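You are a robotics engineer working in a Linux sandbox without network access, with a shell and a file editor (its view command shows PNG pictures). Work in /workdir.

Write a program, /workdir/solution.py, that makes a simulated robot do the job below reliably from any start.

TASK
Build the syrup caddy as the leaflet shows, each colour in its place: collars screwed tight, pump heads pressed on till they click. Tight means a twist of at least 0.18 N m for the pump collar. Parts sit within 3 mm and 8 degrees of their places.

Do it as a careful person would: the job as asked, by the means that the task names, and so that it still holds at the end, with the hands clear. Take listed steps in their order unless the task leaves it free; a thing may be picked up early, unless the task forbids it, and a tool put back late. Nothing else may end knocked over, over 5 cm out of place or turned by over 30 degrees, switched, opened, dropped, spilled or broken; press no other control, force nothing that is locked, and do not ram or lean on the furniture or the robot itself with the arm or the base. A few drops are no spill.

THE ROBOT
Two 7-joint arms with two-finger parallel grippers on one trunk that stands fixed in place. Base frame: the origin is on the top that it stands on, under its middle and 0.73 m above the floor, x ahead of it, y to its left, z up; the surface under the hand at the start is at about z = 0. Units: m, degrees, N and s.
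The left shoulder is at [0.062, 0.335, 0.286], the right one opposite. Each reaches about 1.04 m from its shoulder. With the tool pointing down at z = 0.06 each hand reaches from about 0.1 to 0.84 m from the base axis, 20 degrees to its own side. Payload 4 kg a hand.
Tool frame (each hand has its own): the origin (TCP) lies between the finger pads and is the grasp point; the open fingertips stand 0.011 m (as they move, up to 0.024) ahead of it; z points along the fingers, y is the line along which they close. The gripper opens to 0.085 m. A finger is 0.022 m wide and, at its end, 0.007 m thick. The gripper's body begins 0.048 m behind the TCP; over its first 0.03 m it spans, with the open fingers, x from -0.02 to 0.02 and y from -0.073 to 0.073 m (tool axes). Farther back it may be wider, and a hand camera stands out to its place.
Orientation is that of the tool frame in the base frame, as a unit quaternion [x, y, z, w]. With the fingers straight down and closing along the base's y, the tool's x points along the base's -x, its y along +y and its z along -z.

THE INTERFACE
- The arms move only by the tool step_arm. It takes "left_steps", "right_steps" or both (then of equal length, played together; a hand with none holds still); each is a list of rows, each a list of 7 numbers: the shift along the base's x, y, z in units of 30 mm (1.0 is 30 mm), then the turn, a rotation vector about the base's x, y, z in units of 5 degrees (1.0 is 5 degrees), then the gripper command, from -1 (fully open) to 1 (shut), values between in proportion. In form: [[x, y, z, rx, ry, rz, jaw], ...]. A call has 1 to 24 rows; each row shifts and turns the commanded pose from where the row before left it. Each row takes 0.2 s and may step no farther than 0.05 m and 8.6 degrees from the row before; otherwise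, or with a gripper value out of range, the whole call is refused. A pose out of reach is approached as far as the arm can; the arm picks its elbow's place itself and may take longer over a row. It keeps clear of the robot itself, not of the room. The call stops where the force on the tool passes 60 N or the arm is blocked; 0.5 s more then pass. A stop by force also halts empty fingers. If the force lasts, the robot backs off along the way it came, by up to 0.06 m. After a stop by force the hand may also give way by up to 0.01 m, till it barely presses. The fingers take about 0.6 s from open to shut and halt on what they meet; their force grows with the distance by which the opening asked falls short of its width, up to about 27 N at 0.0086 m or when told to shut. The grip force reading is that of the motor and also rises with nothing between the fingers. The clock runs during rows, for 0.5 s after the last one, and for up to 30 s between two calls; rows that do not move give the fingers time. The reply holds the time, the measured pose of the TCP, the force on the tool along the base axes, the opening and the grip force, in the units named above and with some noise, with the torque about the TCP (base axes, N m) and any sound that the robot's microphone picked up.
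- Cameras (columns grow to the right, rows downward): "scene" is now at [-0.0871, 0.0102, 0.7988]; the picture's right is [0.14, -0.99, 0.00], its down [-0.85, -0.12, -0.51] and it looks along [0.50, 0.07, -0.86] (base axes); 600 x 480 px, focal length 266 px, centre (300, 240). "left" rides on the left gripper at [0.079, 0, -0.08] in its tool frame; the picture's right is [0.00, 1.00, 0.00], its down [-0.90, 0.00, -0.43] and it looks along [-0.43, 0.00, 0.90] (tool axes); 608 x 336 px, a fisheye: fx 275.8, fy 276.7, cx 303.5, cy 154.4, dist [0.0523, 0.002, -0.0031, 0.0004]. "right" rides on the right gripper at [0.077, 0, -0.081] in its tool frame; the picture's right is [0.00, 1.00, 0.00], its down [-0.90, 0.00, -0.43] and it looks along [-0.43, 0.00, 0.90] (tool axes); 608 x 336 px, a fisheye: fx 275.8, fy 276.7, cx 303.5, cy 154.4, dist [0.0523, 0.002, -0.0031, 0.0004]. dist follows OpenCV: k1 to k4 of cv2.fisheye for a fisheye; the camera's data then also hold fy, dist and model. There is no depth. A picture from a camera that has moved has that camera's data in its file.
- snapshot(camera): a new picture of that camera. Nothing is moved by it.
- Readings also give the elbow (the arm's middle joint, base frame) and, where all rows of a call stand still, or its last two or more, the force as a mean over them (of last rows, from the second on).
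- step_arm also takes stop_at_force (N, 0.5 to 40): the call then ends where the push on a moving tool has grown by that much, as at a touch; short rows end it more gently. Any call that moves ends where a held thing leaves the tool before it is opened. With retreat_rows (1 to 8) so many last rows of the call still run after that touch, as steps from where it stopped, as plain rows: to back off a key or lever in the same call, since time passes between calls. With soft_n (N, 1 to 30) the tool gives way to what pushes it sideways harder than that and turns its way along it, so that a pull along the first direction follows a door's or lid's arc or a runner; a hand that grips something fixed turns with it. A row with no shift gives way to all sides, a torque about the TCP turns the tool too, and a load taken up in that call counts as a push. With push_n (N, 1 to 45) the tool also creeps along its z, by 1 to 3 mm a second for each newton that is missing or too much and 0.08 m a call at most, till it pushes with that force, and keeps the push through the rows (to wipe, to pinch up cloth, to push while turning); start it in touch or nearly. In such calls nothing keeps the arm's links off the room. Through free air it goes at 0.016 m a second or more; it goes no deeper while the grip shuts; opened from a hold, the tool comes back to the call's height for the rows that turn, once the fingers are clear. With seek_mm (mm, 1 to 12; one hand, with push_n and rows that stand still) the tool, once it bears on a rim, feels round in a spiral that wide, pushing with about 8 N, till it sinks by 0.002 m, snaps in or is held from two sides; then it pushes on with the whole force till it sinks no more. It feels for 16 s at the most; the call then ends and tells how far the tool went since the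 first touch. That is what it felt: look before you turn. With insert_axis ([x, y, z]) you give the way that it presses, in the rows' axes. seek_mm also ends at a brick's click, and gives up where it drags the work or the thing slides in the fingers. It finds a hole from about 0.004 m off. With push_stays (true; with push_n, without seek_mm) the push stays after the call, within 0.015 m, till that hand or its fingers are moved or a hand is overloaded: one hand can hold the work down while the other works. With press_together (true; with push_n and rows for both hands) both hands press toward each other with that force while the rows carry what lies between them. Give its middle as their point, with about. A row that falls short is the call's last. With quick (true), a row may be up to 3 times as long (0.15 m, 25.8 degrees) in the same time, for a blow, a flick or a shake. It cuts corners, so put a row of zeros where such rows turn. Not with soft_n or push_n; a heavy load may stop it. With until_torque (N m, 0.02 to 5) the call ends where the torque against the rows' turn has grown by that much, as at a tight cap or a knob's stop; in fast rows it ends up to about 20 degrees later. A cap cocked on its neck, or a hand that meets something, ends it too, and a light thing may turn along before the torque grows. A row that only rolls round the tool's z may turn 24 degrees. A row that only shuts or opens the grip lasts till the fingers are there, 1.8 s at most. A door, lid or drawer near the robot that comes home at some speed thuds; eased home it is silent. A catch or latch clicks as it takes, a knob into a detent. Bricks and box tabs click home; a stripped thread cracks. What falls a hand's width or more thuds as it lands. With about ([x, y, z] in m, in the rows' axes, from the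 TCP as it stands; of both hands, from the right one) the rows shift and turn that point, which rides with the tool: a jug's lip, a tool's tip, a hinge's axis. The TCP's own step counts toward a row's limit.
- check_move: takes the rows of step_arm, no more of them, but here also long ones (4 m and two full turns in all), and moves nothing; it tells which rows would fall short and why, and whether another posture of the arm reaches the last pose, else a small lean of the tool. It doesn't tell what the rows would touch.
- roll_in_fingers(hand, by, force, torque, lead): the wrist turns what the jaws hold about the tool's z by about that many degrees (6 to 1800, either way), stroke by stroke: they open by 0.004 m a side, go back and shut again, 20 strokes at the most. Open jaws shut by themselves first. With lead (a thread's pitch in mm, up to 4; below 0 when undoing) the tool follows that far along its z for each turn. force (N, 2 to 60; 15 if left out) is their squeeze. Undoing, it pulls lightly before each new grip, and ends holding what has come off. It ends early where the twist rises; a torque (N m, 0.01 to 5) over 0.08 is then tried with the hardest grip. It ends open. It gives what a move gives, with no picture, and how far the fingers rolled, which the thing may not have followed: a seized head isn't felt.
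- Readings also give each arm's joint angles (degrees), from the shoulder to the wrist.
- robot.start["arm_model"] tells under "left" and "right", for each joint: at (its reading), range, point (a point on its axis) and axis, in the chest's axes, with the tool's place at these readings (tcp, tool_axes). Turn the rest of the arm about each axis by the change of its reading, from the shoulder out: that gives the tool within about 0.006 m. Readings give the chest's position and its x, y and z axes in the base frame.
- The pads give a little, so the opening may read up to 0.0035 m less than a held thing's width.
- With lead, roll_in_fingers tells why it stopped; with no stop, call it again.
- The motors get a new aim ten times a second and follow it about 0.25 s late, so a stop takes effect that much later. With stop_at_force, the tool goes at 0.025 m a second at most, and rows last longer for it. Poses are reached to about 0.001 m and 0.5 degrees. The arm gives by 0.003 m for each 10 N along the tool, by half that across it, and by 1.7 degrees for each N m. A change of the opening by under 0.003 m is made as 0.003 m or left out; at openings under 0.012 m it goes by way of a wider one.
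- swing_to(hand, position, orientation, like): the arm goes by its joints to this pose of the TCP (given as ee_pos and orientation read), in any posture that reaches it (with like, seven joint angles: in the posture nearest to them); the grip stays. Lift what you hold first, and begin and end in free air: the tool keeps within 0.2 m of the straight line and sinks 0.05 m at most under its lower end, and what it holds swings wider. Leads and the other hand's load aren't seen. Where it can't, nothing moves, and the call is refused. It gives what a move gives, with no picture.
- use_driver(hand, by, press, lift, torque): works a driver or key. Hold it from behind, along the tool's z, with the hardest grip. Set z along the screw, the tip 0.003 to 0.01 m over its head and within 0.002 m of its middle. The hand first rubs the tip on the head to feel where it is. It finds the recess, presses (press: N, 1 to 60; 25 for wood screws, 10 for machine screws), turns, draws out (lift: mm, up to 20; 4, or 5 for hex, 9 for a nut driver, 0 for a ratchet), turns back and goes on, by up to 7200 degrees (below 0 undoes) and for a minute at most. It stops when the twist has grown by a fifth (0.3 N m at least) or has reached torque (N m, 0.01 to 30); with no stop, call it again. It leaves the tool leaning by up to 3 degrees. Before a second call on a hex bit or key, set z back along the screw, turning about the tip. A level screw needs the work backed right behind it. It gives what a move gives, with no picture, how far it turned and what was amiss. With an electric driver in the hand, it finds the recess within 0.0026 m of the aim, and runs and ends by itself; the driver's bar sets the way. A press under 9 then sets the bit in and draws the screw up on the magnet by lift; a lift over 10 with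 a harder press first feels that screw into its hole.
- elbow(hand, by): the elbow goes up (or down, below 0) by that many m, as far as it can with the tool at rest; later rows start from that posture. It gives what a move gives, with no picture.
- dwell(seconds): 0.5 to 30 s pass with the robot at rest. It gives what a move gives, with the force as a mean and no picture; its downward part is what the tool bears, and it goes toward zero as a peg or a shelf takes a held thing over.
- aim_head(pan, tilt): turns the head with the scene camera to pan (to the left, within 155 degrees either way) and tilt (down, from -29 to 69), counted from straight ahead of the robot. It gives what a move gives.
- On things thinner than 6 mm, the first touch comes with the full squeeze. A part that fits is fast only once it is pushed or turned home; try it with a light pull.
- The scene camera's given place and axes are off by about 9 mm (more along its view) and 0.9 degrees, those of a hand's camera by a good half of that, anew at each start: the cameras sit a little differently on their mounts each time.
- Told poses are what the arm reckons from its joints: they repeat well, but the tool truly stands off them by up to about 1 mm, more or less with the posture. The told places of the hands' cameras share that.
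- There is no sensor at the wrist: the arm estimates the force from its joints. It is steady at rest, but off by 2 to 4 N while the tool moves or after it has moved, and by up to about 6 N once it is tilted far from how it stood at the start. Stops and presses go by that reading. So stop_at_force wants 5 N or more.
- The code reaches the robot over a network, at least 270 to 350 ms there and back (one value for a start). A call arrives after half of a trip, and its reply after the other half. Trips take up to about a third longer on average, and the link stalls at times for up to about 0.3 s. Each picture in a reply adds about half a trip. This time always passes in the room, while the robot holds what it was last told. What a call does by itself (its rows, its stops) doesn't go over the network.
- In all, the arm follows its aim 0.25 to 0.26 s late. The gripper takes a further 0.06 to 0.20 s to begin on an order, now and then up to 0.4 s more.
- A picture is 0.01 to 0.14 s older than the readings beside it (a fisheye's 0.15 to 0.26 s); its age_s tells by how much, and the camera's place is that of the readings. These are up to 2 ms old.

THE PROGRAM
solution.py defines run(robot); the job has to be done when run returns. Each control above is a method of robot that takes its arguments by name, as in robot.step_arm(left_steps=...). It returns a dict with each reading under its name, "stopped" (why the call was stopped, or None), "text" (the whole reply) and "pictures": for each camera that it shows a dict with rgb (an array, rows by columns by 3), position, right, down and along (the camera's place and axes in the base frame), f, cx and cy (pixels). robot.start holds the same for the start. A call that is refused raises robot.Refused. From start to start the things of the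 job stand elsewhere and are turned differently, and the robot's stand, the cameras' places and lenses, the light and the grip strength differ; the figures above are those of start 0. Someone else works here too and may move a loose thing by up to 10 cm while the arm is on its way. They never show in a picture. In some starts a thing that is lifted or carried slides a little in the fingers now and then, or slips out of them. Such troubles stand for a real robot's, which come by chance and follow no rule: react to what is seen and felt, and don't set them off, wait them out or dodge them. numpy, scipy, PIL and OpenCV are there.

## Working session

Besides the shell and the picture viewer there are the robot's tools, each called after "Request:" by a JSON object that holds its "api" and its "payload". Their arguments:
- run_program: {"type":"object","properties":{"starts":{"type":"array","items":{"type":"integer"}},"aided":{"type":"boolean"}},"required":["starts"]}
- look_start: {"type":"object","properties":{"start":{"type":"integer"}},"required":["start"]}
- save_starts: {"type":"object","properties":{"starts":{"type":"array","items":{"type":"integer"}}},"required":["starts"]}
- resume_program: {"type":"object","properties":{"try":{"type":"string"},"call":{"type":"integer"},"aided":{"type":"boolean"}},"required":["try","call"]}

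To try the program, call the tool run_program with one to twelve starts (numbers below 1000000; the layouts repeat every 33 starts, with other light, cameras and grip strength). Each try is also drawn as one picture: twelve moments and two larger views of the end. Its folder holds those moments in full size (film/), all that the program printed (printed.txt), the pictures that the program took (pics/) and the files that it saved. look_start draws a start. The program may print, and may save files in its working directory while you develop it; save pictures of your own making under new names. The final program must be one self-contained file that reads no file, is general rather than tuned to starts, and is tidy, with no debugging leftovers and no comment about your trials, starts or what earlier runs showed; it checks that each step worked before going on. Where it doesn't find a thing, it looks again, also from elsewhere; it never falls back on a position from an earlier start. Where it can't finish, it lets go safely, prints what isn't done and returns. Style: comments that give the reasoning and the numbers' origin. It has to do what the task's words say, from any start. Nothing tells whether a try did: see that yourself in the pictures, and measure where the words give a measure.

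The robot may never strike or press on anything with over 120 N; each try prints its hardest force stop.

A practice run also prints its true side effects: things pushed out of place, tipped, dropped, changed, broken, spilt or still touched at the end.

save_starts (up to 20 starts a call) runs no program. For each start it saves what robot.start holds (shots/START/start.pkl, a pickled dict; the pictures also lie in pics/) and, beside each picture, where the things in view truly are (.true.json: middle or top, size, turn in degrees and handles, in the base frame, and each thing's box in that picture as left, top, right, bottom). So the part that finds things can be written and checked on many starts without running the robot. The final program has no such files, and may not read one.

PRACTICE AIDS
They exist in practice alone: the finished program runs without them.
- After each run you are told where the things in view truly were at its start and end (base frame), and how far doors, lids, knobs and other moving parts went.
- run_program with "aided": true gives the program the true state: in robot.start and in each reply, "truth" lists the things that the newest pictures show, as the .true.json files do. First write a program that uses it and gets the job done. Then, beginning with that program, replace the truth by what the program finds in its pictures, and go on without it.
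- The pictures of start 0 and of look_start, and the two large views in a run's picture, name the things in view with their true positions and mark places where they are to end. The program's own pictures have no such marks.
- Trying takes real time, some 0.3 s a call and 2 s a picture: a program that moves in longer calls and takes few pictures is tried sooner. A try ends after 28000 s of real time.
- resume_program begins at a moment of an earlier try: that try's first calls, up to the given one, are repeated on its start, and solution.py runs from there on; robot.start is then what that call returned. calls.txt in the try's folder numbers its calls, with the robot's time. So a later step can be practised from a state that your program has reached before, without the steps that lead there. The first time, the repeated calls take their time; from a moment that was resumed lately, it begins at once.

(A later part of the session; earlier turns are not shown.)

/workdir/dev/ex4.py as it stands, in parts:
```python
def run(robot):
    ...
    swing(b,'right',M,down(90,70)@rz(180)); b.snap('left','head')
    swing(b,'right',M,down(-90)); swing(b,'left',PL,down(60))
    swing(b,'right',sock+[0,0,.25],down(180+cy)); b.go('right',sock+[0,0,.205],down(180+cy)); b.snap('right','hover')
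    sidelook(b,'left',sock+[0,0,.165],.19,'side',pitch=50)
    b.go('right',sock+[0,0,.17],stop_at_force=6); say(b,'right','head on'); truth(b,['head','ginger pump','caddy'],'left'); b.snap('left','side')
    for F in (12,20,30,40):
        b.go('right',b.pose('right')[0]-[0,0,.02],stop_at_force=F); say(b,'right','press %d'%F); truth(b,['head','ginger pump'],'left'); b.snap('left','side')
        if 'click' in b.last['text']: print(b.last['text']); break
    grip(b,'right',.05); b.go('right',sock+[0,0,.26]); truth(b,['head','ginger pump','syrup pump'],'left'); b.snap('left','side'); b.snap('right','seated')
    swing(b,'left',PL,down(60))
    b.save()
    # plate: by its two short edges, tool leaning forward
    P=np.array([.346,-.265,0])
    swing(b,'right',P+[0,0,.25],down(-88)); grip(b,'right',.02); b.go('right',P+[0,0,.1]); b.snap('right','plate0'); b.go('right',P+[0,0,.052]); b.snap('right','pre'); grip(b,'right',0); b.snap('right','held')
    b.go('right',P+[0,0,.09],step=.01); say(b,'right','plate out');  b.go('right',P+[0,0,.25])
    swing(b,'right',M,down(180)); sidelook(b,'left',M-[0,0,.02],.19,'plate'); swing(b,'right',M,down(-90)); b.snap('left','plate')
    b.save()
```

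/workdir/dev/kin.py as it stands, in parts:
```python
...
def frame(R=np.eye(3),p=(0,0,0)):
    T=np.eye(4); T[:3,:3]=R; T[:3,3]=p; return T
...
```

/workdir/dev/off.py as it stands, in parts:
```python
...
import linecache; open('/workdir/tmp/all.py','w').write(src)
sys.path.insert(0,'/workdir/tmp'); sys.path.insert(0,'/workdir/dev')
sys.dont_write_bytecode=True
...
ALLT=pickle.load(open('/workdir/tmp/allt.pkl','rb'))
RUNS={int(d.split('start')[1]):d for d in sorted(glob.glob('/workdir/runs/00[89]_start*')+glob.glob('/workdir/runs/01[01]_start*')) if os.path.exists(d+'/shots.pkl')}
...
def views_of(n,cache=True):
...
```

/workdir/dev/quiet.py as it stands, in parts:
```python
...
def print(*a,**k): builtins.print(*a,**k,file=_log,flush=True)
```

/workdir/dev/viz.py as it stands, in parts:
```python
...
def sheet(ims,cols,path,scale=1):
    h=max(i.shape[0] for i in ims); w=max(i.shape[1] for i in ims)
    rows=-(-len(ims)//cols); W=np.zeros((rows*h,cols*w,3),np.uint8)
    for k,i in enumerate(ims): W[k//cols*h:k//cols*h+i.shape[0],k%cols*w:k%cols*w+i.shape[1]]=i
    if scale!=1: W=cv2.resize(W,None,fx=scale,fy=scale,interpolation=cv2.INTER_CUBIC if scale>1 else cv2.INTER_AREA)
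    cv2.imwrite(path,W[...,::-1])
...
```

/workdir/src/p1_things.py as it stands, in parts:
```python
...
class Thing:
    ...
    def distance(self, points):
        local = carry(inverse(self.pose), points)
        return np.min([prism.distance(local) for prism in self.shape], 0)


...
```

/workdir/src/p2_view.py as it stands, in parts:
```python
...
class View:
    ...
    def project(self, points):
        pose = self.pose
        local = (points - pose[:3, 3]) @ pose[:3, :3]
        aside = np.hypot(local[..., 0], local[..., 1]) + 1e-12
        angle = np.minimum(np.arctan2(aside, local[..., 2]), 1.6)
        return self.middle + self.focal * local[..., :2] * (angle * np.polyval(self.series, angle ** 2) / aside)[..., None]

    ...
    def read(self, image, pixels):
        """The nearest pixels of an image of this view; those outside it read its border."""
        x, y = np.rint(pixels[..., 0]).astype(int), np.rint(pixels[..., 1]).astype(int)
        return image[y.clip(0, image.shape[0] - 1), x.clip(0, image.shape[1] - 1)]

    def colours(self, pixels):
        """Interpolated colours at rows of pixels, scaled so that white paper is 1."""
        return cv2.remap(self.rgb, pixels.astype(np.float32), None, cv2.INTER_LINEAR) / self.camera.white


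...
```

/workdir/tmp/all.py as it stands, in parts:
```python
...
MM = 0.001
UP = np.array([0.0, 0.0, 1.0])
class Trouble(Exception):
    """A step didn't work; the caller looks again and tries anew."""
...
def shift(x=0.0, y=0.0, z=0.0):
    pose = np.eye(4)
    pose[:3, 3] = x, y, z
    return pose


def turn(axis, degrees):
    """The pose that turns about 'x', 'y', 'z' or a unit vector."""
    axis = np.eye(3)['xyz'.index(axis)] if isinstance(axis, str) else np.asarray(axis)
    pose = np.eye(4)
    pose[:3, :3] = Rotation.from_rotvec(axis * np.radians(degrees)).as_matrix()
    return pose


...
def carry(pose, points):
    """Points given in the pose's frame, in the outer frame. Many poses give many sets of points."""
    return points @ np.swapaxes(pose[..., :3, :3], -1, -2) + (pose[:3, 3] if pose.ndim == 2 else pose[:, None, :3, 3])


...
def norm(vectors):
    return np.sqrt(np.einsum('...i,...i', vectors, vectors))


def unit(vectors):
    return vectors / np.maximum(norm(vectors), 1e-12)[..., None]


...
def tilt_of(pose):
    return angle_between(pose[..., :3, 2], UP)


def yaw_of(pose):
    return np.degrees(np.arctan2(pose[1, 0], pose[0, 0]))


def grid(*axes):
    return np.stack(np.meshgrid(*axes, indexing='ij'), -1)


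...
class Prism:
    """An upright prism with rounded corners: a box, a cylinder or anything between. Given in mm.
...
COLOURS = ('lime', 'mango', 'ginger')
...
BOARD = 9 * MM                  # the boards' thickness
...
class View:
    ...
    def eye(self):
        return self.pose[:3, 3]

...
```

View /workdir/tmp/a.png

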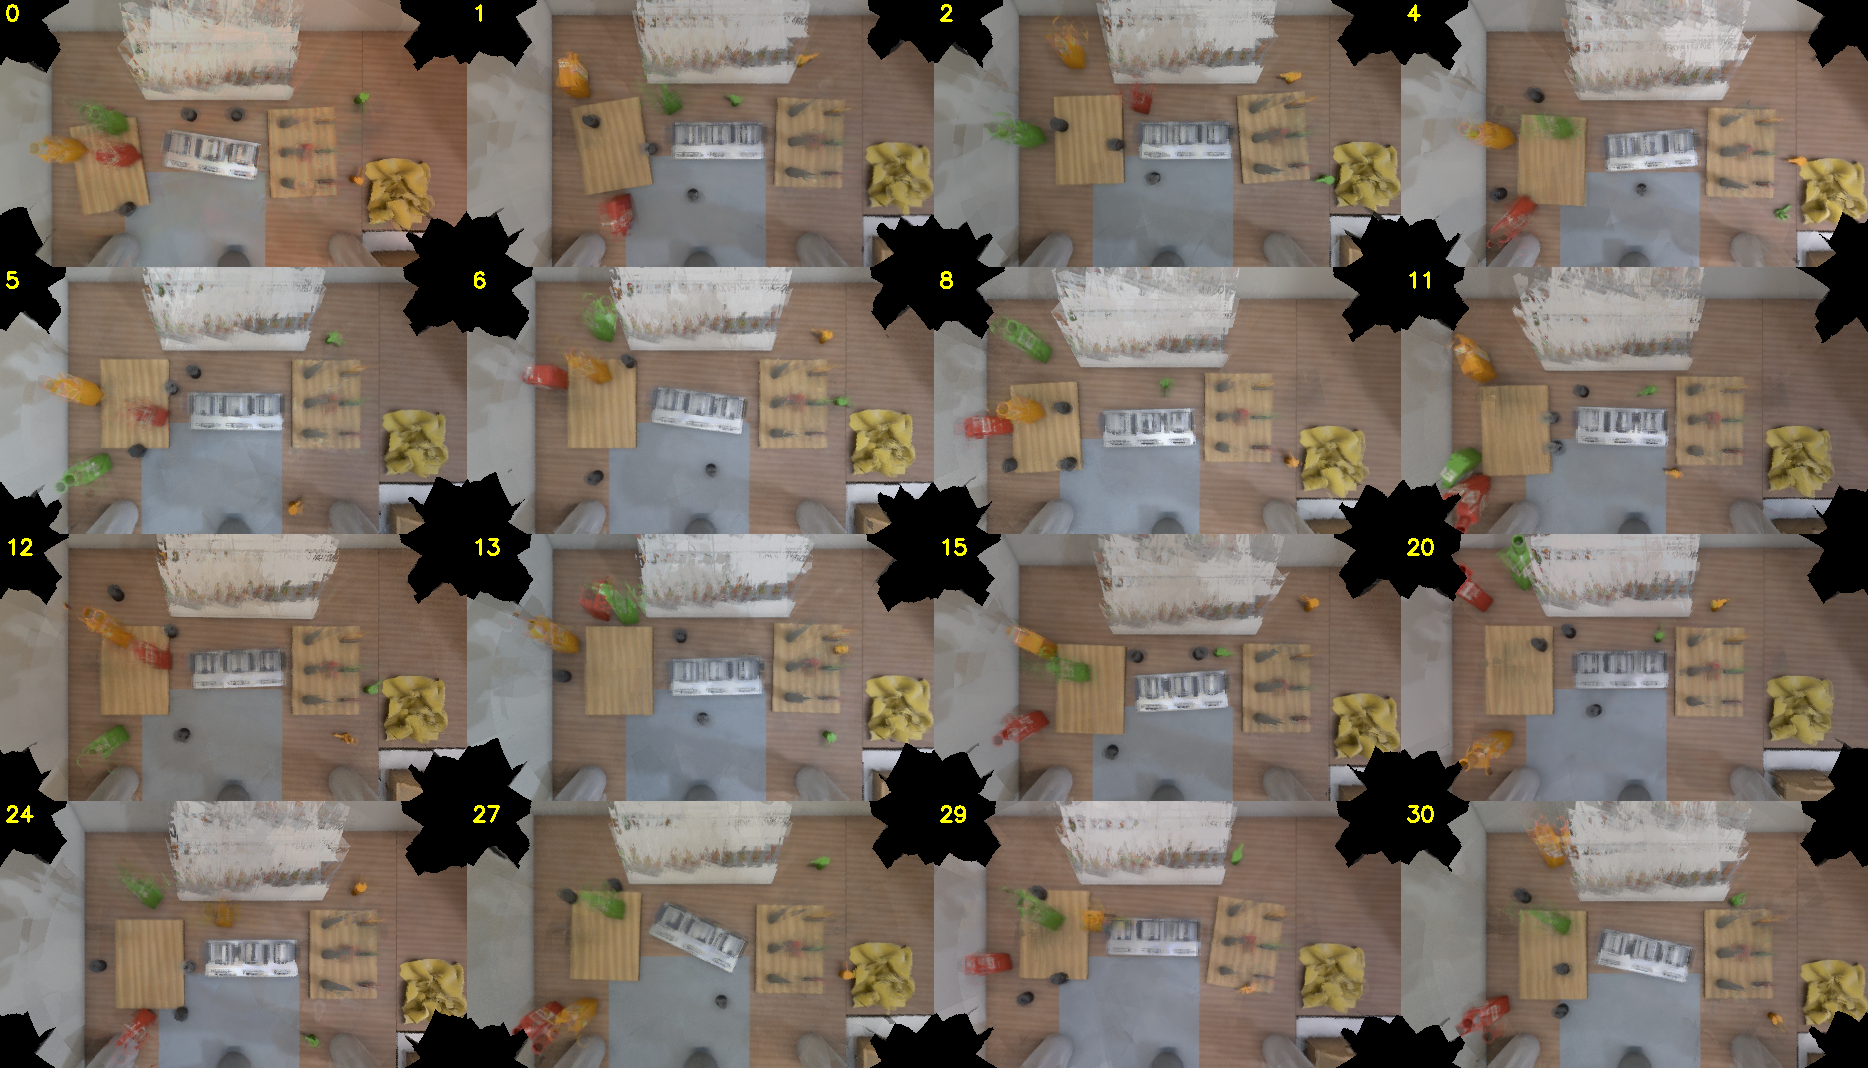

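View /workdir/tmp/b.png

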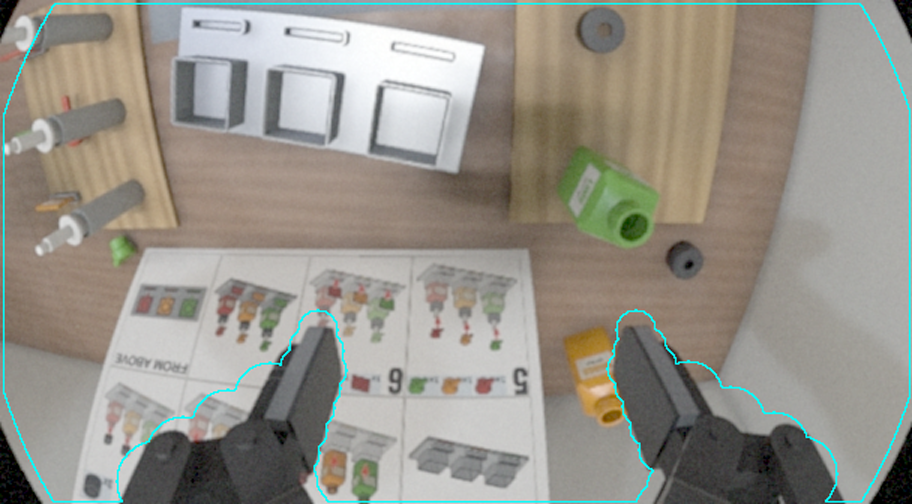

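```bash
cd /workdir; cat > tmp/s3.py <<'E'
import sys; sys.path.insert(0,'/workdir/dev')
from off import *
import warnings; warnings.simplefilter('ignore')
def plane(spots):
    s=spots[spots[:,2]>.03]; A=np.c_[s[:,1:],np.ones(len(s))]; rng=np.random.default_rng(0)
    tr=[np.linalg.lstsq(A[k],s[k,0],rcond=None)[0] for k in rng.integers(len(s),size=(60,3))]
    b=max(tr,key=lambda p:(abs(A@p-s[:,0])<.004).sum()); on=abs(A@b-s[:,0])<.004
    a,l,c=least_squares(lambda p:A[on]@p-s[on,0],b,loss='cauchy',f_scale=MM).x
    ex=unit(np.array([-a,-1,0])); n=unit(np.array([1,-a,-l])); y=np.median(s[on,1])
    T=shift(c+a*y,y,0); T[:3,:3]=np.c_[ex,n,np.cross(ex,n)]; return T,s[on]
ims=[];ST={}
for n in sorted(RUNS):
    V,sp=views_of(n); T,s=plane(sp)
    G=grid(np.arange(.36,-.01,-.002),np.arange(-.3,.3,.002)); P=carry(T,np.stack([G[...,1],0*G[...,0],G[...,0]],-1))
    inner=(abs(G[...,1])<.12)&(G[...,0]>.02)&(G[...,0]<.2)
    for cam in {id(v.camera):v.camera for v in V}.values():
        cam.white=np.ones(3,np.float32); C=[]
        for v in V:
            if v.camera is cam:
                px=v.project(P); C.append(v.colours(px)[inner&(v.read(v.clear,px)>0)])
        C=np.concatenate(C); L=C.sum(1); cam.white=np.median(C[L>np.median(L)],0).astype(np.float32)
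    C=[]
    for v in V:
        px=v.project(P); c=v.colours(px); c[(v.read(v.clear,px)==0)|(norm(P-v.eye)>.5)]=np.nan; C.append(c)
    m=(np.nan_to_num(np.nanmedian(C,0))*200).clip(0,255).astype(np.uint8); ims.append(m)
    print(n,T[:3,3].round(3),'yaw',round(yaw_of(T),1),'lean',tilt_of(T).round(1),V[0].camera.white,V[-1].camera.white)
    # colour statistics
    for t in ALLT[n]:
        nm=t['name']; c=np.array(t['centre']); k=None
        if t['tilt']>3: continue
        if 'bottle' in nm: k=nm.split()[0]; Q=c+grid([-.01,0,.01],[-.01,0,.01],[-.035,-.025,.025]).reshape(-1,3)
        if 'collar' in nm: k='black'; Q=c+grid([-.007,0,.007],[-.007,0,.007],[0,.004]).reshape(-1,3)
        if nm=='syrup pump': k='white'; Q=c+grid([0],[0],[.035,.04,.045,.05,.055]).reshape(-1,3)
        if nm=='pump head': k='head'; a=np.radians(t['yaw']-90); Q=c-.013*np.array([np.cos(a),np.sin(a),0])+grid([-.004,0,.004],[-.004,0,.004],[.002,.005]).reshape(-1,3)
        if k:
            for v in V:
                px=v.project(Q)[None]; ok=(v.read(v.clear,px)>0)&(norm(Q-v.eye)<.45); ST.setdefault(k,[]).append(v.colours(px)[ok])
    for v in V: ST.setdefault('all',[]).append((v.rgb[v.clear>0]/v.camera.white)[::41])
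sheet(ims,4,'tmp/a.png',1.3)
def feat(c): l=np.log(c+.03); return l[:,0]-l[:,1],l[:,1]-l[:,2]
def hist(c,f,lo,hi):
    a,b=f(c); H=np.histogram2d(b,a,200,[[lo[1],hi[1]],[lo[0],hi[0]]])[0][::-1]; return cv2.resize((np.log1p(H)/np.log1p(H.max())*255).astype(np.uint8),(600,600),interpolation=0)
S={k:np.concatenate(v) for k,v in ST.items()}; pickle.dump(S,open('tmp/col.pkl','wb'))
def ticks(im,lo,hi,st):
    im=np.ascontiguousarray(im)
    for a in np.arange(np.ceil(lo[0]/st)*st,hi[0],st): x=int((a-lo[0])/(hi[0]-lo[0])*600); cv2.line(im,(x,0),(x,600),(70,70,70)); cv2.putText(im,'%.1f'%a,(x,595),0,.4,(255,255,255))
    for a in np.arange(np.ceil(lo[1]/st)*st,hi[1],st): y=600-int((a-lo[1])/(hi[1]-lo[1])*600); cv2.line(im,(0,y),(600,y),(70,70,70)); cv2.putText(im,'%.1f'%a,(0,y),0,.4,(255,255,255))
    return im
lo,hi=(-1.2,-.6),(2.2,2.4)
o=[ticks(np.dstack([hist(S['all'],feat,lo,hi)]*3),lo,hi,.4),ticks(np.dstack([hist(S[k],feat,lo,hi) for k in('ginger','lime','mango')]),lo,hi,.4),ticks(np.dstack([hist(S[k],feat,lo,hi) for k in('head','white','black')]),lo,hi,.4)]
sheet(o,3,'tmp/b.png')
for k in('black','white','all'): print(k,np.percentile(S[k].max(1),[1,5,25,50,75,95,99]).round(2))
E
rm -f tmp/*.png; time python3 tmp/s3.py
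```

```text
0 [0.494 0.062 0.   ] yaw -89.9 lean 30.2 [163. 161. 150.] [194. 155. 132.]
1 [ 0.544 -0.026  0.   ] yaw -90.2 lean 30.0 [155. 143. 133.] [146. 144. 142.]
2 [ 0.545 -0.016  0.   ] yaw -89.6 lean 29.9 [139. 135. 131.] [165. 163. 158.]
4 [ 0.494 -0.022  0.   ] yaw -90.0 lean 30.1 [148. 140. 132.] [188. 181. 180.]
5 [0.543 0.037 0.   ] yaw -90.4 lean 30.2 [180. 178. 174.] [156. 156. 156.]
6 [0.544 0.028 0.   ] yaw -90.3 lean 30.0 [156. 152. 149.] [185. 185. 184.]
8 [0.495 0.052 0.   ] yaw -90.2 lean 30.0 [168. 167. 167.] [180. 178. 174.]
11 [0.484 0.051 0.   ] yaw -90.0 lean 30.1 [155. 147. 139.] [151. 148. 145.]
12 [0.543 0.004 0.   ] yaw -91.1 lean 29.9 [150. 135. 117.] [163. 153. 142.]
13 [ 0.545 -0.019  0.   ] yaw -90.0 lean 30.0 [141. 143. 143.] [174. 175. 177.]
15 [ 0.495 -0.018  0.   ] yaw -90.2 lean 30.0 [134. 125. 117.] [151. 146. 142.]
20 [0.545 0.068 0.   ] yaw -90.3 lean 29.5 [158. 149. 149.] [154. 154. 157.]
24 [0.494 0.008 0.   ] yaw -89.7 lean 30.0 [142. 137. 135.] [150. 139. 134.]
27 [0.545 0.025 0.   ] yaw -90.0 lean 30.0 [149. 145. 134.] [167. 163. 150.]
29 [0.544 0.06  0.   ] yaw -90.0 lean 30.1 [180. 171. 169.] [164. 158. 160.]
30 [ 0.494 -0.015  0.   ] yaw -90.4 lean 29.9 [153. 149. 145.] [158. 150. 146.]
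black [0.01 0.04 0.19 0.27 0.34 0.53 0.67]
white [0.5  0.56 0.64 0.7  0.78 1.07 1.33]
all [0.18 0.35 0.53 0.65 0.81 1.11 1.39]
real	0m12.857s
user	0m12.062s
sys	0m1.011s
```

View /workdir/tmp/a.png

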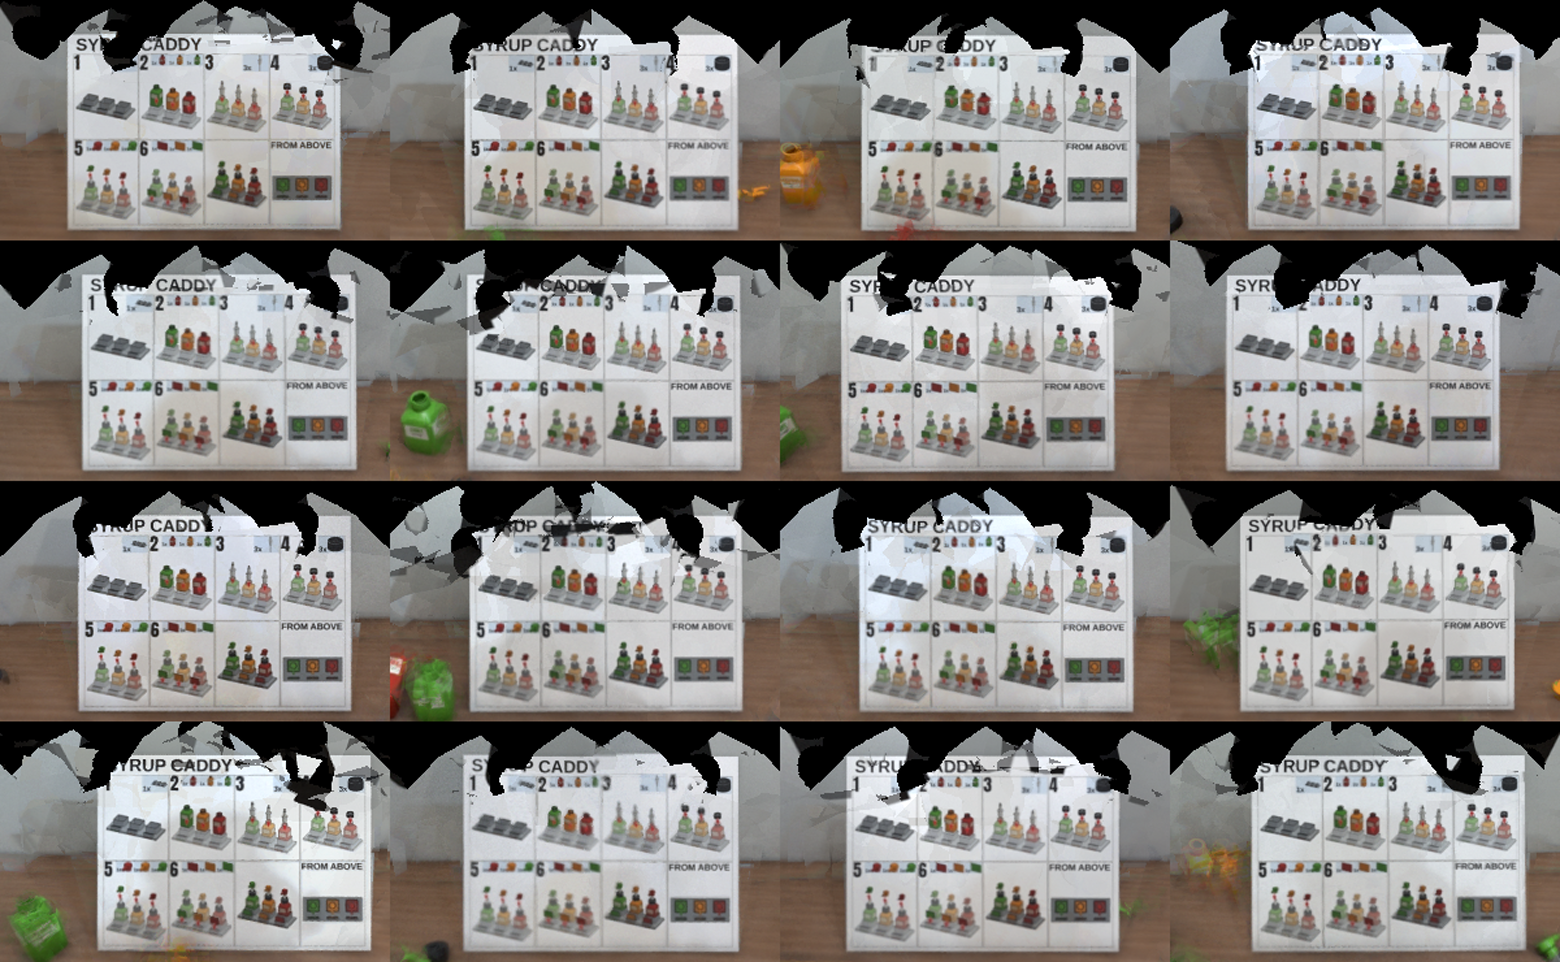

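View /workdir/tmp/b.png

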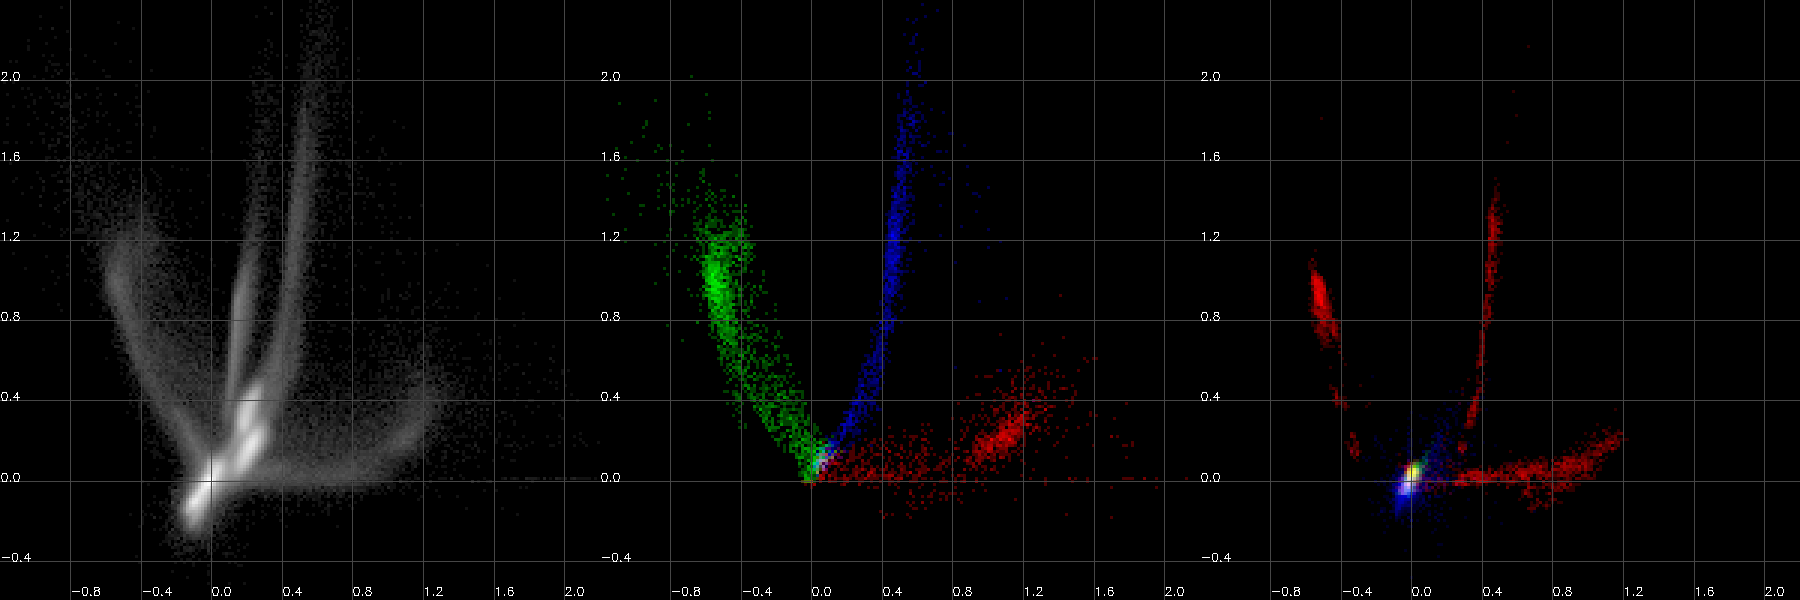

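```bash
cd /workdir; cat > src/p3_fit.py <<'E'


# --------------------------------------------------------------------------------- fitting outlines

def ramp(value, zero, one):
    return np.clip((value - zero) / (one - zero), 0, 1)


def likeness(colour, rgb):
    """How well white-balanced pixels match a colour, from 0 to 1.

    Shade hardly changes the logarithms of red over green and of green over blue. Measured as (red, yellow):
    lime (-0.55, 1.0), mango (0.45, 1.2), ginger (1.1, 0.2), cloth (0.2, 0.9), boards (0.2, 0.35), top (0.2, 0.15).
    Highlights draw each of them toward (0, 0).
    """
    logs = np.log(rgb + 0.03)
    red, yellow, light = logs[..., 0] - logs[..., 1], logs[..., 1] - logs[..., 2], rgb.max(-1)
    if colour == 'lime':
        return ramp(red, -0.08, -0.25) * ramp(yellow, 0.0, 0.2)
    if colour == 'mango':
        shaded = ramp(red - 0.12 * yellow, 0.17, 0.27) * ramp(yellow, 0.45, 0.7) * ramp(yellow - red, 0.0, 0.2)
        shining = ramp(light, 1.15, 1.35) * ramp(red, 0.15, 0.25) * ramp(yellow - 0.4 * red, 0.0, 0.08)
        return np.maximum(shaded, shining)
    if colour == 'ginger':
        return ramp(red - 0.8 * yellow, 0.17, 0.35) * ramp(red, 0.22, 0.4)
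    if colour == 'cloth':
        return ramp(yellow, 0.5, 0.7) * ramp(red - 0.12 * yellow, 0.22, 0.14) * ramp(red, -0.05, 0.05)
    if colour == 'board':
        return ramp(yellow - 0.5 * red, 0.12, 0.2) * ramp(yellow, 0.75, 0.6) * ramp(red, 0.03, 0.1)
    grey = ramp(red + yellow, 0.26, 0.12) * ramp(red - yellow, -0.4, -0.2)
    if colour == 'black':
        return ramp(light, 0.5, 0.33) * ramp(red + yellow, 0.45, 0.25) * ramp(red - yellow, -0.6, -0.3)
    if colour == 'white':
        return grey * ramp(light, 0.5, 0.62) * ramp(red + yellow, -0.2, -0.1)
    return grey


class Screens:
    """The boxes round some things' prisms, to tell what they hide."""

    def __init__(self, things, grow=0.0):
        boxes = [(thing.pose @ shift(*prism.middle), prism.half + grow) for thing in things for prism in thing.shape]
        self.poses = np.array([pose for pose, _ in boxes]).reshape(-1, 4, 4)
        self.halves = np.array([half for _, half in boxes]).reshape(-1, 1, 3)

    def hide(self, points, eye):
        axes = self.poses[:, :3, :3]
        start, way = (eye - self.poses[:, None, :3, 3]) @ axes, (points - eye) @ axes + 1e-12
        a, b = (-self.halves - start) / way, (self.halves - start) / way
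        enter, leave = np.minimum(a, b).max(-1), np.maximum(a, b).min(-1)
        return ((enter < leave) & (enter < 1) & (leave > 0)).any(0)


def outline(thing, pose, eye, spacing):
    """Points on the thing's outline as seen from the eye, `spacing` radians apart, and their outward normals."""
    ahead = unit(carry(pose, thing.middle) - eye)
    right = unit(np.cross(ahead, np.eye(3)[np.argmin(np.abs(ahead))]))
    axes = np.array([right, np.cross(ahead, right), ahead]).T
    points, normals, flats, hulls = [], [], [], []
    for prism in thing.shape:
        corners = (carry(pose, prism.corners) - eye) @ axes
        corners[:, 2] = corners[:, 2].clip(0.01)
        ring = corners[cv2.convexHull((1000 * corners[:, :2] / corners[:, 2:]).astype(np.float32), returnPoints=False)[:, 0]]
        after = np.roll(ring, -1, 0)
        sides = unit(np.cross(after, ring))
        run = np.r_[0, np.cumsum(norm(unit(after) - unit(ring)))]
        at = np.interp(np.arange(spacing / 2, run[-1], spacing), run, np.arange(len(run)))
        edge, part = at.astype(int), (at % 1)[:, None]
        points.append(ring[edge] * (1 - part) + after[edge] * part)
        normals.append(sides[edge])
        hulls.append(sides)
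    points, normals = np.concatenate(points), np.concatenate(normals)
    world = points @ axes.T + eye
    if thing.kind == 'caddy':       # its bare metal shows the edges within its outline too
        keep = ~Screens([Thing('caddy', pose=pose)], -0.5 * MM).hide(world, eye)
    else:
        beside = unit(points) + 0.005 * normals
        keep = np.all([(beside @ sides.T).max(1) > 0 for sides in hulls], 0)
    return world[keep], normals[keep] @ axes.T


def find_edges(thing, view, points, normals, span):
    """Along each normal, within `span` pixels: how many pixels off the thing's edge is, and how distinct."""
    step = 1.0 if span > 3 else 0.5
    offsets = np.arange(-span - 3, span + 3.01, step)
    pixels = view.project(points)
    across = view.project(points + normals * (norm(points - view.eye) / view.focal[0])[:, None]) - pixels
    rgb = view.colours(pixels[:, None] + offsets[:, None] * across[:, None])
    one, pad = int(1 / step), int(3 / step)

    def at(values, shifted):
        return values[:, pad + shifted:len(offsets) - pad + shifted]

    match = likeness(thing.colour, rgb)
    inside = (at(match, -2 * one) + at(match, -3 * one) + (at(match, -one) if span > 3 else at(match, -3))) / 3
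    outside = (at(match, 2 * one) + at(match, 3 * one)) / 2
    change = at(rgb, one) - at(rgb, -one)
    contrast = norm(change) / (norm(at(rgb, 0)) + 0.1)
    if thing.colour in COLOURS:
        strength = inside * (1 - outside) * ((at(match, -one) - at(match, one)).clip(0) + 0.3 if span > 3 else contrast)
    elif thing.colour == 'black':
        strength = (inside + 0.1) * contrast * (change.sum(-1) > 0)
    else:
        strength = (inside + 0.05) * np.sqrt(contrast) * (1.3 - 0.6 * outside) * 0.5
    offsets = offsets[pad:-pad]
    best = offsets[np.argmax(strength * np.exp(-0.5 * (offsets / span) ** 2), 1)]
    near = np.abs(offsets - best[:, None]) <= 1.01
    peak = (strength * near).max(1)
    weights = near * (strength - 0.6 * peak[:, None]).clip(0) + 1e-9
    seen = view.read(view.clear, pixels - 2 * across) & view.read(view.clear, pixels + 2 * across)
    return weights @ offsets / weights.sum(1), ramp(peak, 0.05, 0.25), seen > 0


def fit(thing, pose, views, screens, slack, spans=(8, 8, 5, 3, 2, 2), frame=None):
    """Moves a pose till the thing's outline lies on the edges in the pictures.

    `slack` holds how far it is likely to be off: three shifts in mm and three turns in degrees, along the
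    axes of `frame` (the base's if left out). Returns the pose and the share of the outline that was found.
    """
    axes = np.eye(3) if frame is None else frame[:3, :3]
    scale = np.r_[np.multiply(slack[:3], MM), np.radians(slack[3:])]
    pose, so_far, share = pose.copy(), np.zeros(6), 0.0
    for span in spans:
        centre, rows = carry(pose, thing.middle), []
        for view in views:
            spacing = np.clip(thing.reach / norm(centre - view.eye) / 14, 0.006, 0.02) * (2 if span > 3 else 1)
            points, normals = outline(thing, pose, view.eye, spacing)
            shown = ~screens.hide(points, view.eye)
            if shown.any():
                points, normals = points[shown], normals[shown]
                offsets, distinct, seen = find_edges(thing, view, points, normals, span)
                slope = np.c_[normals @ axes, np.cross(points - centre, normals) @ axes] * scale
                rows.append(np.c_[slope * (view.focal[0] / norm(points - view.eye))[:, None], offsets, distinct][seen])
        rows = np.concatenate(rows or [np.zeros((0, 8))])
        if len(rows) < 8:
            return pose, None
        slopes, offsets, distinct = rows[:, :6], rows[:, 6], rows[:, 7]
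        step = np.zeros(6)
        for noise in (span, span / 2, span / 4):
            # Neighbouring points err alike, so each counts as a fifth of a measurement.
            weights = distinct / (1 + ((offsets - slopes @ step) / noise) ** 2) ** 2 / noise ** 2 / 5
            step = np.linalg.solve((slopes.T * weights) @ slopes + np.eye(6), (slopes.T * weights) @ offsets - so_far)
        so_far += step
        share = np.mean(distinct / (1 + (offsets - slopes @ step) ** 2))
        spin = Rotation.from_rotvec(axes @ (step * scale)[3:]).as_matrix()
        pose[:3, :3], pose[:3, 3] = spin @ pose[:3, :3], spin @ (pose[:3, 3] - centre) + centre + axes @ (step * scale)[:3]
    return pose, share
E
cat > src/p4_world.py <<'E'


# ---------------------------------------------------------------------------------------- the room

CELL = 5 * MM
XS, YS = np.arange(0.03, 0.78, CELL), np.arange(-0.66, 0.66, CELL)     # the part of the top that is mapped
LEAFLET = 420, 300                                                     # mm, an A3 sheet
FREE = (15, 15, 8, 20, 20, 20)                                         # slack of a fit that starts from a guess
FLAT = (10, 10, 0.5, 0.1, 0.1, 10)                                     # slack of a thing that stands flat

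# How each kind can rest, as turns of its frame, and after how many degrees of yaw it looks the same again.
RESTS = {
    'bottle': [(shift(), 90), (turn('y', 88), 360), (turn('y', 45), 360)],
    'pump': [(turn('y', 84), 360)],
    'collar': [(shift(), 1), (turn('y', 90), 180)],
    'head': [(shift(), 360), (turn('x', 180), 360), (turn('y', 15) @ turn('x', 95), 360), (turn('y', 15) @ turn('x', -95), 360)],
    'plate': [(shift(), 180), (turn('x', 90), 180)],
}


def mosaic(views, points, value, screens=None):
    """The mean over the views of value(colours) at a sheet of points; near views count more."""
    total, count = 0.0, 1e-3
    for view in views:
        pixels = view.project(points)
        weight = view.read(view.clear, pixels) * ramp(norm(points - view.eye), 0.62, 0.3)
        if screens is not None:
            weight *= ~screens.hide(points.reshape(-1, 3), view.eye).reshape(weight.shape)
        total, count = total + weight * value(view, pixels), count + weight
    return total / np.maximum(count, 0.3)


def matching(colour):
    return lambda view, pixels: likeness(colour, view.colours(pixels))


class World:
    """What is known of the room and of the things in it."""

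    def __init__(self):
        self.views = []
        self.things = []        # everything with a pose
        self.caddy = self.leaflet = None
        self.order = COLOURS    # from left to right, as the leaflet shows
        self.walls = None       # x of the wall ahead and y of the wall to the left
        self.floor = None       # heights of the top, the boards and the cloth on the map's cells

    def screens(self, *without):
        return Screens([thing for thing in self.things if thing not in without])

    def read_leaflet(self, spots):
        """Finds the leaning sheet among the triangulated spots, balances the cameras on its paper and reads it."""
        spots = spots[spots[:, 2] > 0.03]
        terms = np.c_[spots[:, 1:], np.ones(len(spots))]
        tries = [np.linalg.lstsq(terms[three], spots[three, 0], rcond=None)[0]
                 for three in np.random.default_rng(0).integers(len(spots), size=(60, 3))]
        on = max((np.abs(terms @ plane - spots[:, 0]) < 4 * MM for plane in tries), key=np.sum)
        skew, lean, ahead = np.linalg.lstsq(terms[on], spots[on, 0], rcond=None)[0]
        y = np.median(spots[on, 1])
        foot = shift(ahead + skew * y, y) @ turn('z', -90 - np.degrees(np.arctan(skew)))
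        sheet = turn('x', -np.degrees(np.arctan(lean)))

        def on_sheet(left, right, low, high):
            return carry(foot @ sheet, grid(np.arange(left, right, 2), [0], np.arange(low, high, 2))[:, 0] * MM)

        for camera in {id(view.camera): view.camera for view in self.views}.values():
            shots = [(view, view.project(on_sheet(-120, 120, 20, 200))) for view in self.views if view.camera is camera]
            rgb = np.concatenate([view.read(view.rgb, pixels)[view.read(view.clear, pixels) > 0] for view, pixels in shots])
            camera.white = np.median(rgb[rgb.sum(1) > np.median(rgb.sum(1))], 0).astype(np.float32)
        # Low down the paper stands out against the wooden top: that tells where its sides are.
        paper = mosaic(self.views, on_sheet(-340, 340, 4, 40), matching('grey')).mean(1)
        foot = foot @ shift((-340 + LEAFLET[0] / 2 + 2 * np.argmax(np.convolve(paper, np.ones(LEAFLET[0] // 2), 'valid'))) * MM)
        # The last of its eight panels shows the caddy from above, with the slots toward the reader.
        panel = on_sheet(LEAFLET[0] / 4, LEAFLET[0] / 2, 20, LEAFLET[1] * 0.4)
        columns = {colour: (mosaic(self.views, panel, matching(colour)) ** 2).sum(1) for colour in COLOURS}
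        if min(column.sum() for column in columns.values()) < 2:
            raise Trouble("the leaflet can't be read")
        self.order = sorted(COLOURS, key=lambda colour: np.argmax(ndimage.gaussian_filter1d(columns[colour], 3)))
        # The stand behind the sheet is taken to fill the space under it.
        back, top = np.sin(np.arctan(lean)) * LEAFLET[1], np.cos(np.arctan(lean)) * LEAFLET[1]
        self.leaflet = Thing('leaflet', pose=foot @ sheet, shape=[Prism(0, LEAFLET[1], LEAFLET[0], 8, y=4)])
        steps = [Prism(0, top * k / 5, LEAFLET[0], back / 5, y=back * (k + 0.5) / 5) for k in range(1, 6)]
        self.things += [self.leaflet, Thing('easel', pose=foot, shape=steps)]

    def map_room(self):
        """The grey walls begin where the wooden top ends; boards and cloth are told by their colours."""
        screens = Screens([self.leaflet])
        grey = mosaic(self.views, grid(XS, YS, [0.0])[:, :, 0], matching('grey'), screens)

        def wall(places, profile, beyond):
            rise = ndimage.gaussian_filter1d(profile, 1.5, order=1)
            return places[np.argmax(rise * (places > beyond))]

        beside = np.abs(np.abs(YS - self.leaflet.pose[1, 3]) - 0.32) < 0.08
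        self.walls = (wall(XS, grey[:, beside].mean(1), self.leaflet.pose[0, 3] + 0.1),
                      wall(YS, grey[(XS > 0.2) & (XS < 0.65)].mean(0), 0.42))
        self.floor = np.zeros(grey.shape)
        for colour, height, least in (('board', BOARD, 11), ('cloth', 0.03, 5)):
            share = mosaic(self.views, grid(XS, YS, [min(height, 0.015)])[:, :, 0], matching(colour), screens)
            patches, count = ndimage.label(ndimage.binary_opening(ndimage.median_filter(share, 3) > 0.45, np.ones((least, least))))
            for patch in range(1, count + 1):
                cells = np.argwhere(patches == patch)[:, ::-1].astype(np.int32)
                filled = cv2.fillConvexPoly(np.zeros(grey.shape, np.uint8), cv2.convexHull(cells), 1)
                self.floor[filled > 0] = height

    def floor_at(self, points):
        i, j = (np.rint((points[..., k] - axis[0]) / CELL).astype(int).clip(0, len(axis) - 1) for k, axis in enumerate((XS, YS)))
        return self.floor[i, j]

    def best_views(self, thing, centre, views, count):
        """The views that show most of the thing there, the near ones first."""
        screens = self.screens(thing)
        probes = centre + 0.4 * thing.reach * np.r_[np.eye(3)[:2], -np.eye(3)[:2], [UP * 0.5, UP * 0.1]]
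        worth = [np.mean(view.read(view.clear, view.project(probes)) * ~screens.hide(probes, view.eye)) / norm(centre - view.eye)
                 for view in views]
        return [views[k] for k in np.argsort(worth)[::-1][:count] if worth[k] > 0.3 * max(worth)]

    def find_caddy(self, caddy, views):
        """Edges at the plate's and at the sockets' height line up over the views: slide their pattern over them."""
        def edges(view, pixels):
            logs = cv2.GaussianBlur(np.log(view.rgb[..., 2] + np.float32(20)), (0, 0), 1.2)
            return view.read(np.hypot(*np.gradient(logs)).clip(0, 0.08), pixels)

        sheets = []
        for prisms in (caddy.shape[:1], caddy.shape[1:4]):
            points = grid(XS, YS, [prisms[0].corners[-1, 2]])[:, :, 0]
            sheet = mosaic(views, points, edges, Screens([self.leaflet])) * mosaic(views, points, matching('grey')).clip(0.1, 0.5)
            sheets.append((prisms, sheet - ndimage.uniform_filter(sheet, 7)))
        guesses = []
        for yaw in range(-180, 180, 3):
            score = 0
            for prisms, sheet in sheets:
                pattern = np.zeros((65, 65), np.uint8)
                for prism in prisms:
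                    corners = carry(turn('z', yaw), prism.corners[:4])[:, 1::-1] / CELL + 32
                    cv2.polylines(pattern, [np.rint(corners * 16).astype(np.int32)], True, 255, 1, cv2.LINE_AA, 4)
                score = score + cv2.filter2D(sheet.astype(np.float32), -1, pattern / np.float32(255))
            i, j = np.unravel_index(score.argmax(), score.shape)
            guesses.append((score[i, j], shift(XS[i], YS[j]) @ turn('z', yaw)))
        guesses = [pose for _, pose in sorted(guesses, key=lambda guess: -guess[0])[:3]]
        return self.best_fit(caddy, guesses, views, FLAT)

    def best_fit(self, thing, guesses, views, slack):
        """Fits each guess; returns the best pose and the share of its outline that was found."""
        screens = self.screens(thing)
        fits = [fit(thing, pose, self.best_views(thing, carry(pose, thing.middle), views, 7), screens, slack) for pose in guesses]
        return max(((pose, share or 0.0) for pose, share in fits), key=lambda found: found[1], default=(None, 0.0))

    def spots(self, colour, views, heights, size, count):
        """Places where the views agree on a patch of this colour and size that no known thing explains."""
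        sheets = [grid(XS, YS, [height])[:, :, 0] for height in heights]
        share = np.mean([mosaic(views, sheet, matching(colour)) for sheet in sheets], 0)
        score = ndimage.gaussian_filter(share, size / CELL / 4) - ndimage.gaussian_filter(share, size / CELL)
        peaks = np.argwhere((score == ndimage.maximum_filter(score, 7)) & (score > 0.04))
        peaks = peaks[np.argsort(-score[tuple(peaks.T)])]
        places = np.c_[XS[peaks[:, 0]], YS[peaks[:, 1]], np.full(len(peaks), np.mean(heights))]
        free = (places[:, 0] < self.walls[0]) & (places[:, 1] < self.walls[1])
        for thing in self.things:
            if thing.kind not in ('caddy', 'stand'):
                free &= thing.distance(places) > (8 * MM if thing.colour in (colour, '') else 0)
        return places[free][:count]

    def find_part(self, part, views, count=3):
        """Tries each way that the part can rest at the likeliest spots of its colour."""
        heights, size = {'bottle': ((0.03, 0.05), 0.07), 'plate': ((0.012, 0.03), 0.04)}.get(part.kind, ((0.016,), 0.035))
        spots = self.spots(part.colour, views, heights, size, count)
        return self.best_fit(part, [pose for spot in spots for pose in self.guesses(part, spot, views)], views, FREE)

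    def guesses(self, part, spot, views):
        """For each way to rest, the pose near the spot whose inside is most of the part's colour."""
        views = self.best_views(part, spot, views, 6)
        inside = np.concatenate([(0.3 * prism.middle + 0.7 * prism.corners)[::max(1, len(prism.corners) // 8)] for prism in part.shape])
        nudges = grid(*[np.linspace(-0.5, 0.5, 5) * part.reach] * 2, [0.0]).reshape(-1, 3)
        found = []
        for rest, period in RESTS[part.kind] if views else ():
            rest = rest @ shift(*-part.middle)
            height = min(self.floor_at(spot), BOARD) - carry(rest, part.corners)[:, 2].min()
            poses = np.array([shift(*(np.r_[spot[:2], height] + nudge)) @ spin
                              for spin in [turn('z', yaw) @ rest for yaw in range(0, period, 15)] for nudge in nudges])
            cover = mosaic(views, carry(poses, inside), matching(part.colour)).mean(1)
            found.append((cover.max(), poses[cover.argmax()]))
        return [pose for cover, pose in found if cover > max(0.15, 0.7 * max(cover for cover, _ in found))]
E
cat > tmp/s4.py <<'E'
import sys; sys.path.insert(0,'/workdir/dev')
from off import *
ims=[]
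for n in sorted(RUNS):
    V,sp=views_of(n); W=World(); W.views=V; t=time.time()
    W.read_leaflet(sp); t1=time.time(); W.map_room(); t2=time.time()
    c=Thing('caddy','metal'); c.pose,sh=W.find_caddy(c,V); t3=time.time()
    T=[t for t in ALLT[n] if 'caddy' in t['name']][0]
    print(n,W.order,W.leaflet.pose[:2,3].round(3),np.round(W.walls,3),'caddy',((c.centre-T['centre'])*1000).round(1),round(yaw_of(c.pose)-T['yaw'],1),round(sh,2),np.round([t1-t,t2-t1,t3-t2],1))
    ims.append(np.dstack([(W.floor[::-1,::-1]*8000).astype(np.uint8)]*3))
sheet(ims,4,'tmp/a.png',1.2)
E
rm -f tmp/*.png; time python3 tmp/s4.py
```

```text
0 ['lime', 'mango', 'ginger'] [0.494 0.048] [0.71  0.545] caddy [ 0.3 -1.  -0.5] 0.3 0.54 [0.2 1.  2.5]
1 ['lime', 'mango', 'ginger'] [ 0.544 -0.052] [0.755 0.445] caddy [-0.1 -0.1 -0.6] -0.1 0.53 [0.1 1.1 2.8]
2 ['lime', 'mango', 'ginger'] [ 0.545 -0.054] [0.755 0.445] caddy [-0.1 -0.8 -0.6] -0.1 0.54 [0.2 0.9 2.4]
4 ['lime', 'mango', 'ginger'] [ 0.494 -0.052] [0.705 0.445] caddy [-0.1 -0.4 -0.8] -0.2 0.54 [0.2 0.9 2.5]
5 ['lime', 'mango', 'ginger'] [ 0.543 -0.001] [0.755 0.495] caddy [-0.1 -0.1 -0.2] -0.7 0.55 [0.2 1.  2.4]
6 ['lime', 'mango', 'ginger'] [ 0.544 -0.002] [0.755 0.495] caddy [ 0.8  0.5 -0.7] 0.4 0.54 [0.2 1.2 3.3]
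8 ['lime', 'mango', 'ginger'] [0.495 0.048] [0.705 0.545] caddy [ 0.6 -2.6 -1. ] -0.3 0.54 [0.2 1.2 3.3]
11 ['lime', 'mango', 'ginger'] [0.484 0.053] [0.705 0.55 ] caddy [ 1.1 -0.1 -0.7] 0.2 0.55 [0.2 1.2 3.2]
12 ['lime', 'mango', 'ginger'] [ 0.542 -0.026] [0.76  0.495] caddy [ 1.6 -0.1 -1.1] -0.2 0.56 [0.2 1.  2.5]
13 ['lime', 'mango', 'ginger'] [ 0.545 -0.051] [0.755 0.445] caddy [ 1.  -0.3 -0.4] 0.3 0.54 [0.1 0.9 2.4]
15 ['lime', 'mango', 'ginger'] [ 0.494 -0.052] [0.705 0.445] caddy [ 0.2  0.3 -0.6] 0.2 0.54 [0.2 1.  2.7]
20 ['lime', 'mango', 'ginger'] [0.545 0.05 ] [0.76 0.55] caddy [ 2.1 -0.3 -0.2] -0.5 0.57 [0.2 1.  2.7]
24 ['lime', 'mango', 'ginger'] [ 0.495 -0.052] [0.71  0.445] caddy [ 1.4 -1.  -0.3] 0.3 0.53 [0.1 0.9 2.6]
27 ['lime', 'mango', 'ginger'] [ 0.545 -0.001] [0.76 0.5 ] caddy [ 1.6 -0.1 -0.6] 0.3 0.57 [0.2 1.1 2.6]
29 ['lime', 'mango', 'ginger'] [0.543 0.048] [0.755 0.545] caddy [ 0.5  0.1 -1. ] -0.2 0.53 [0.2 1.2 2.8]
30 ['lime', 'mango', 'ginger'] [ 0.494 -0.051] [0.71  0.445] caddy [-0.4 -0.5 -0.1] -0.2 0.55 [0.2 0.9 2.7]
real	1m4.881s
user	1m3.937s
sys	0m0.736s
```

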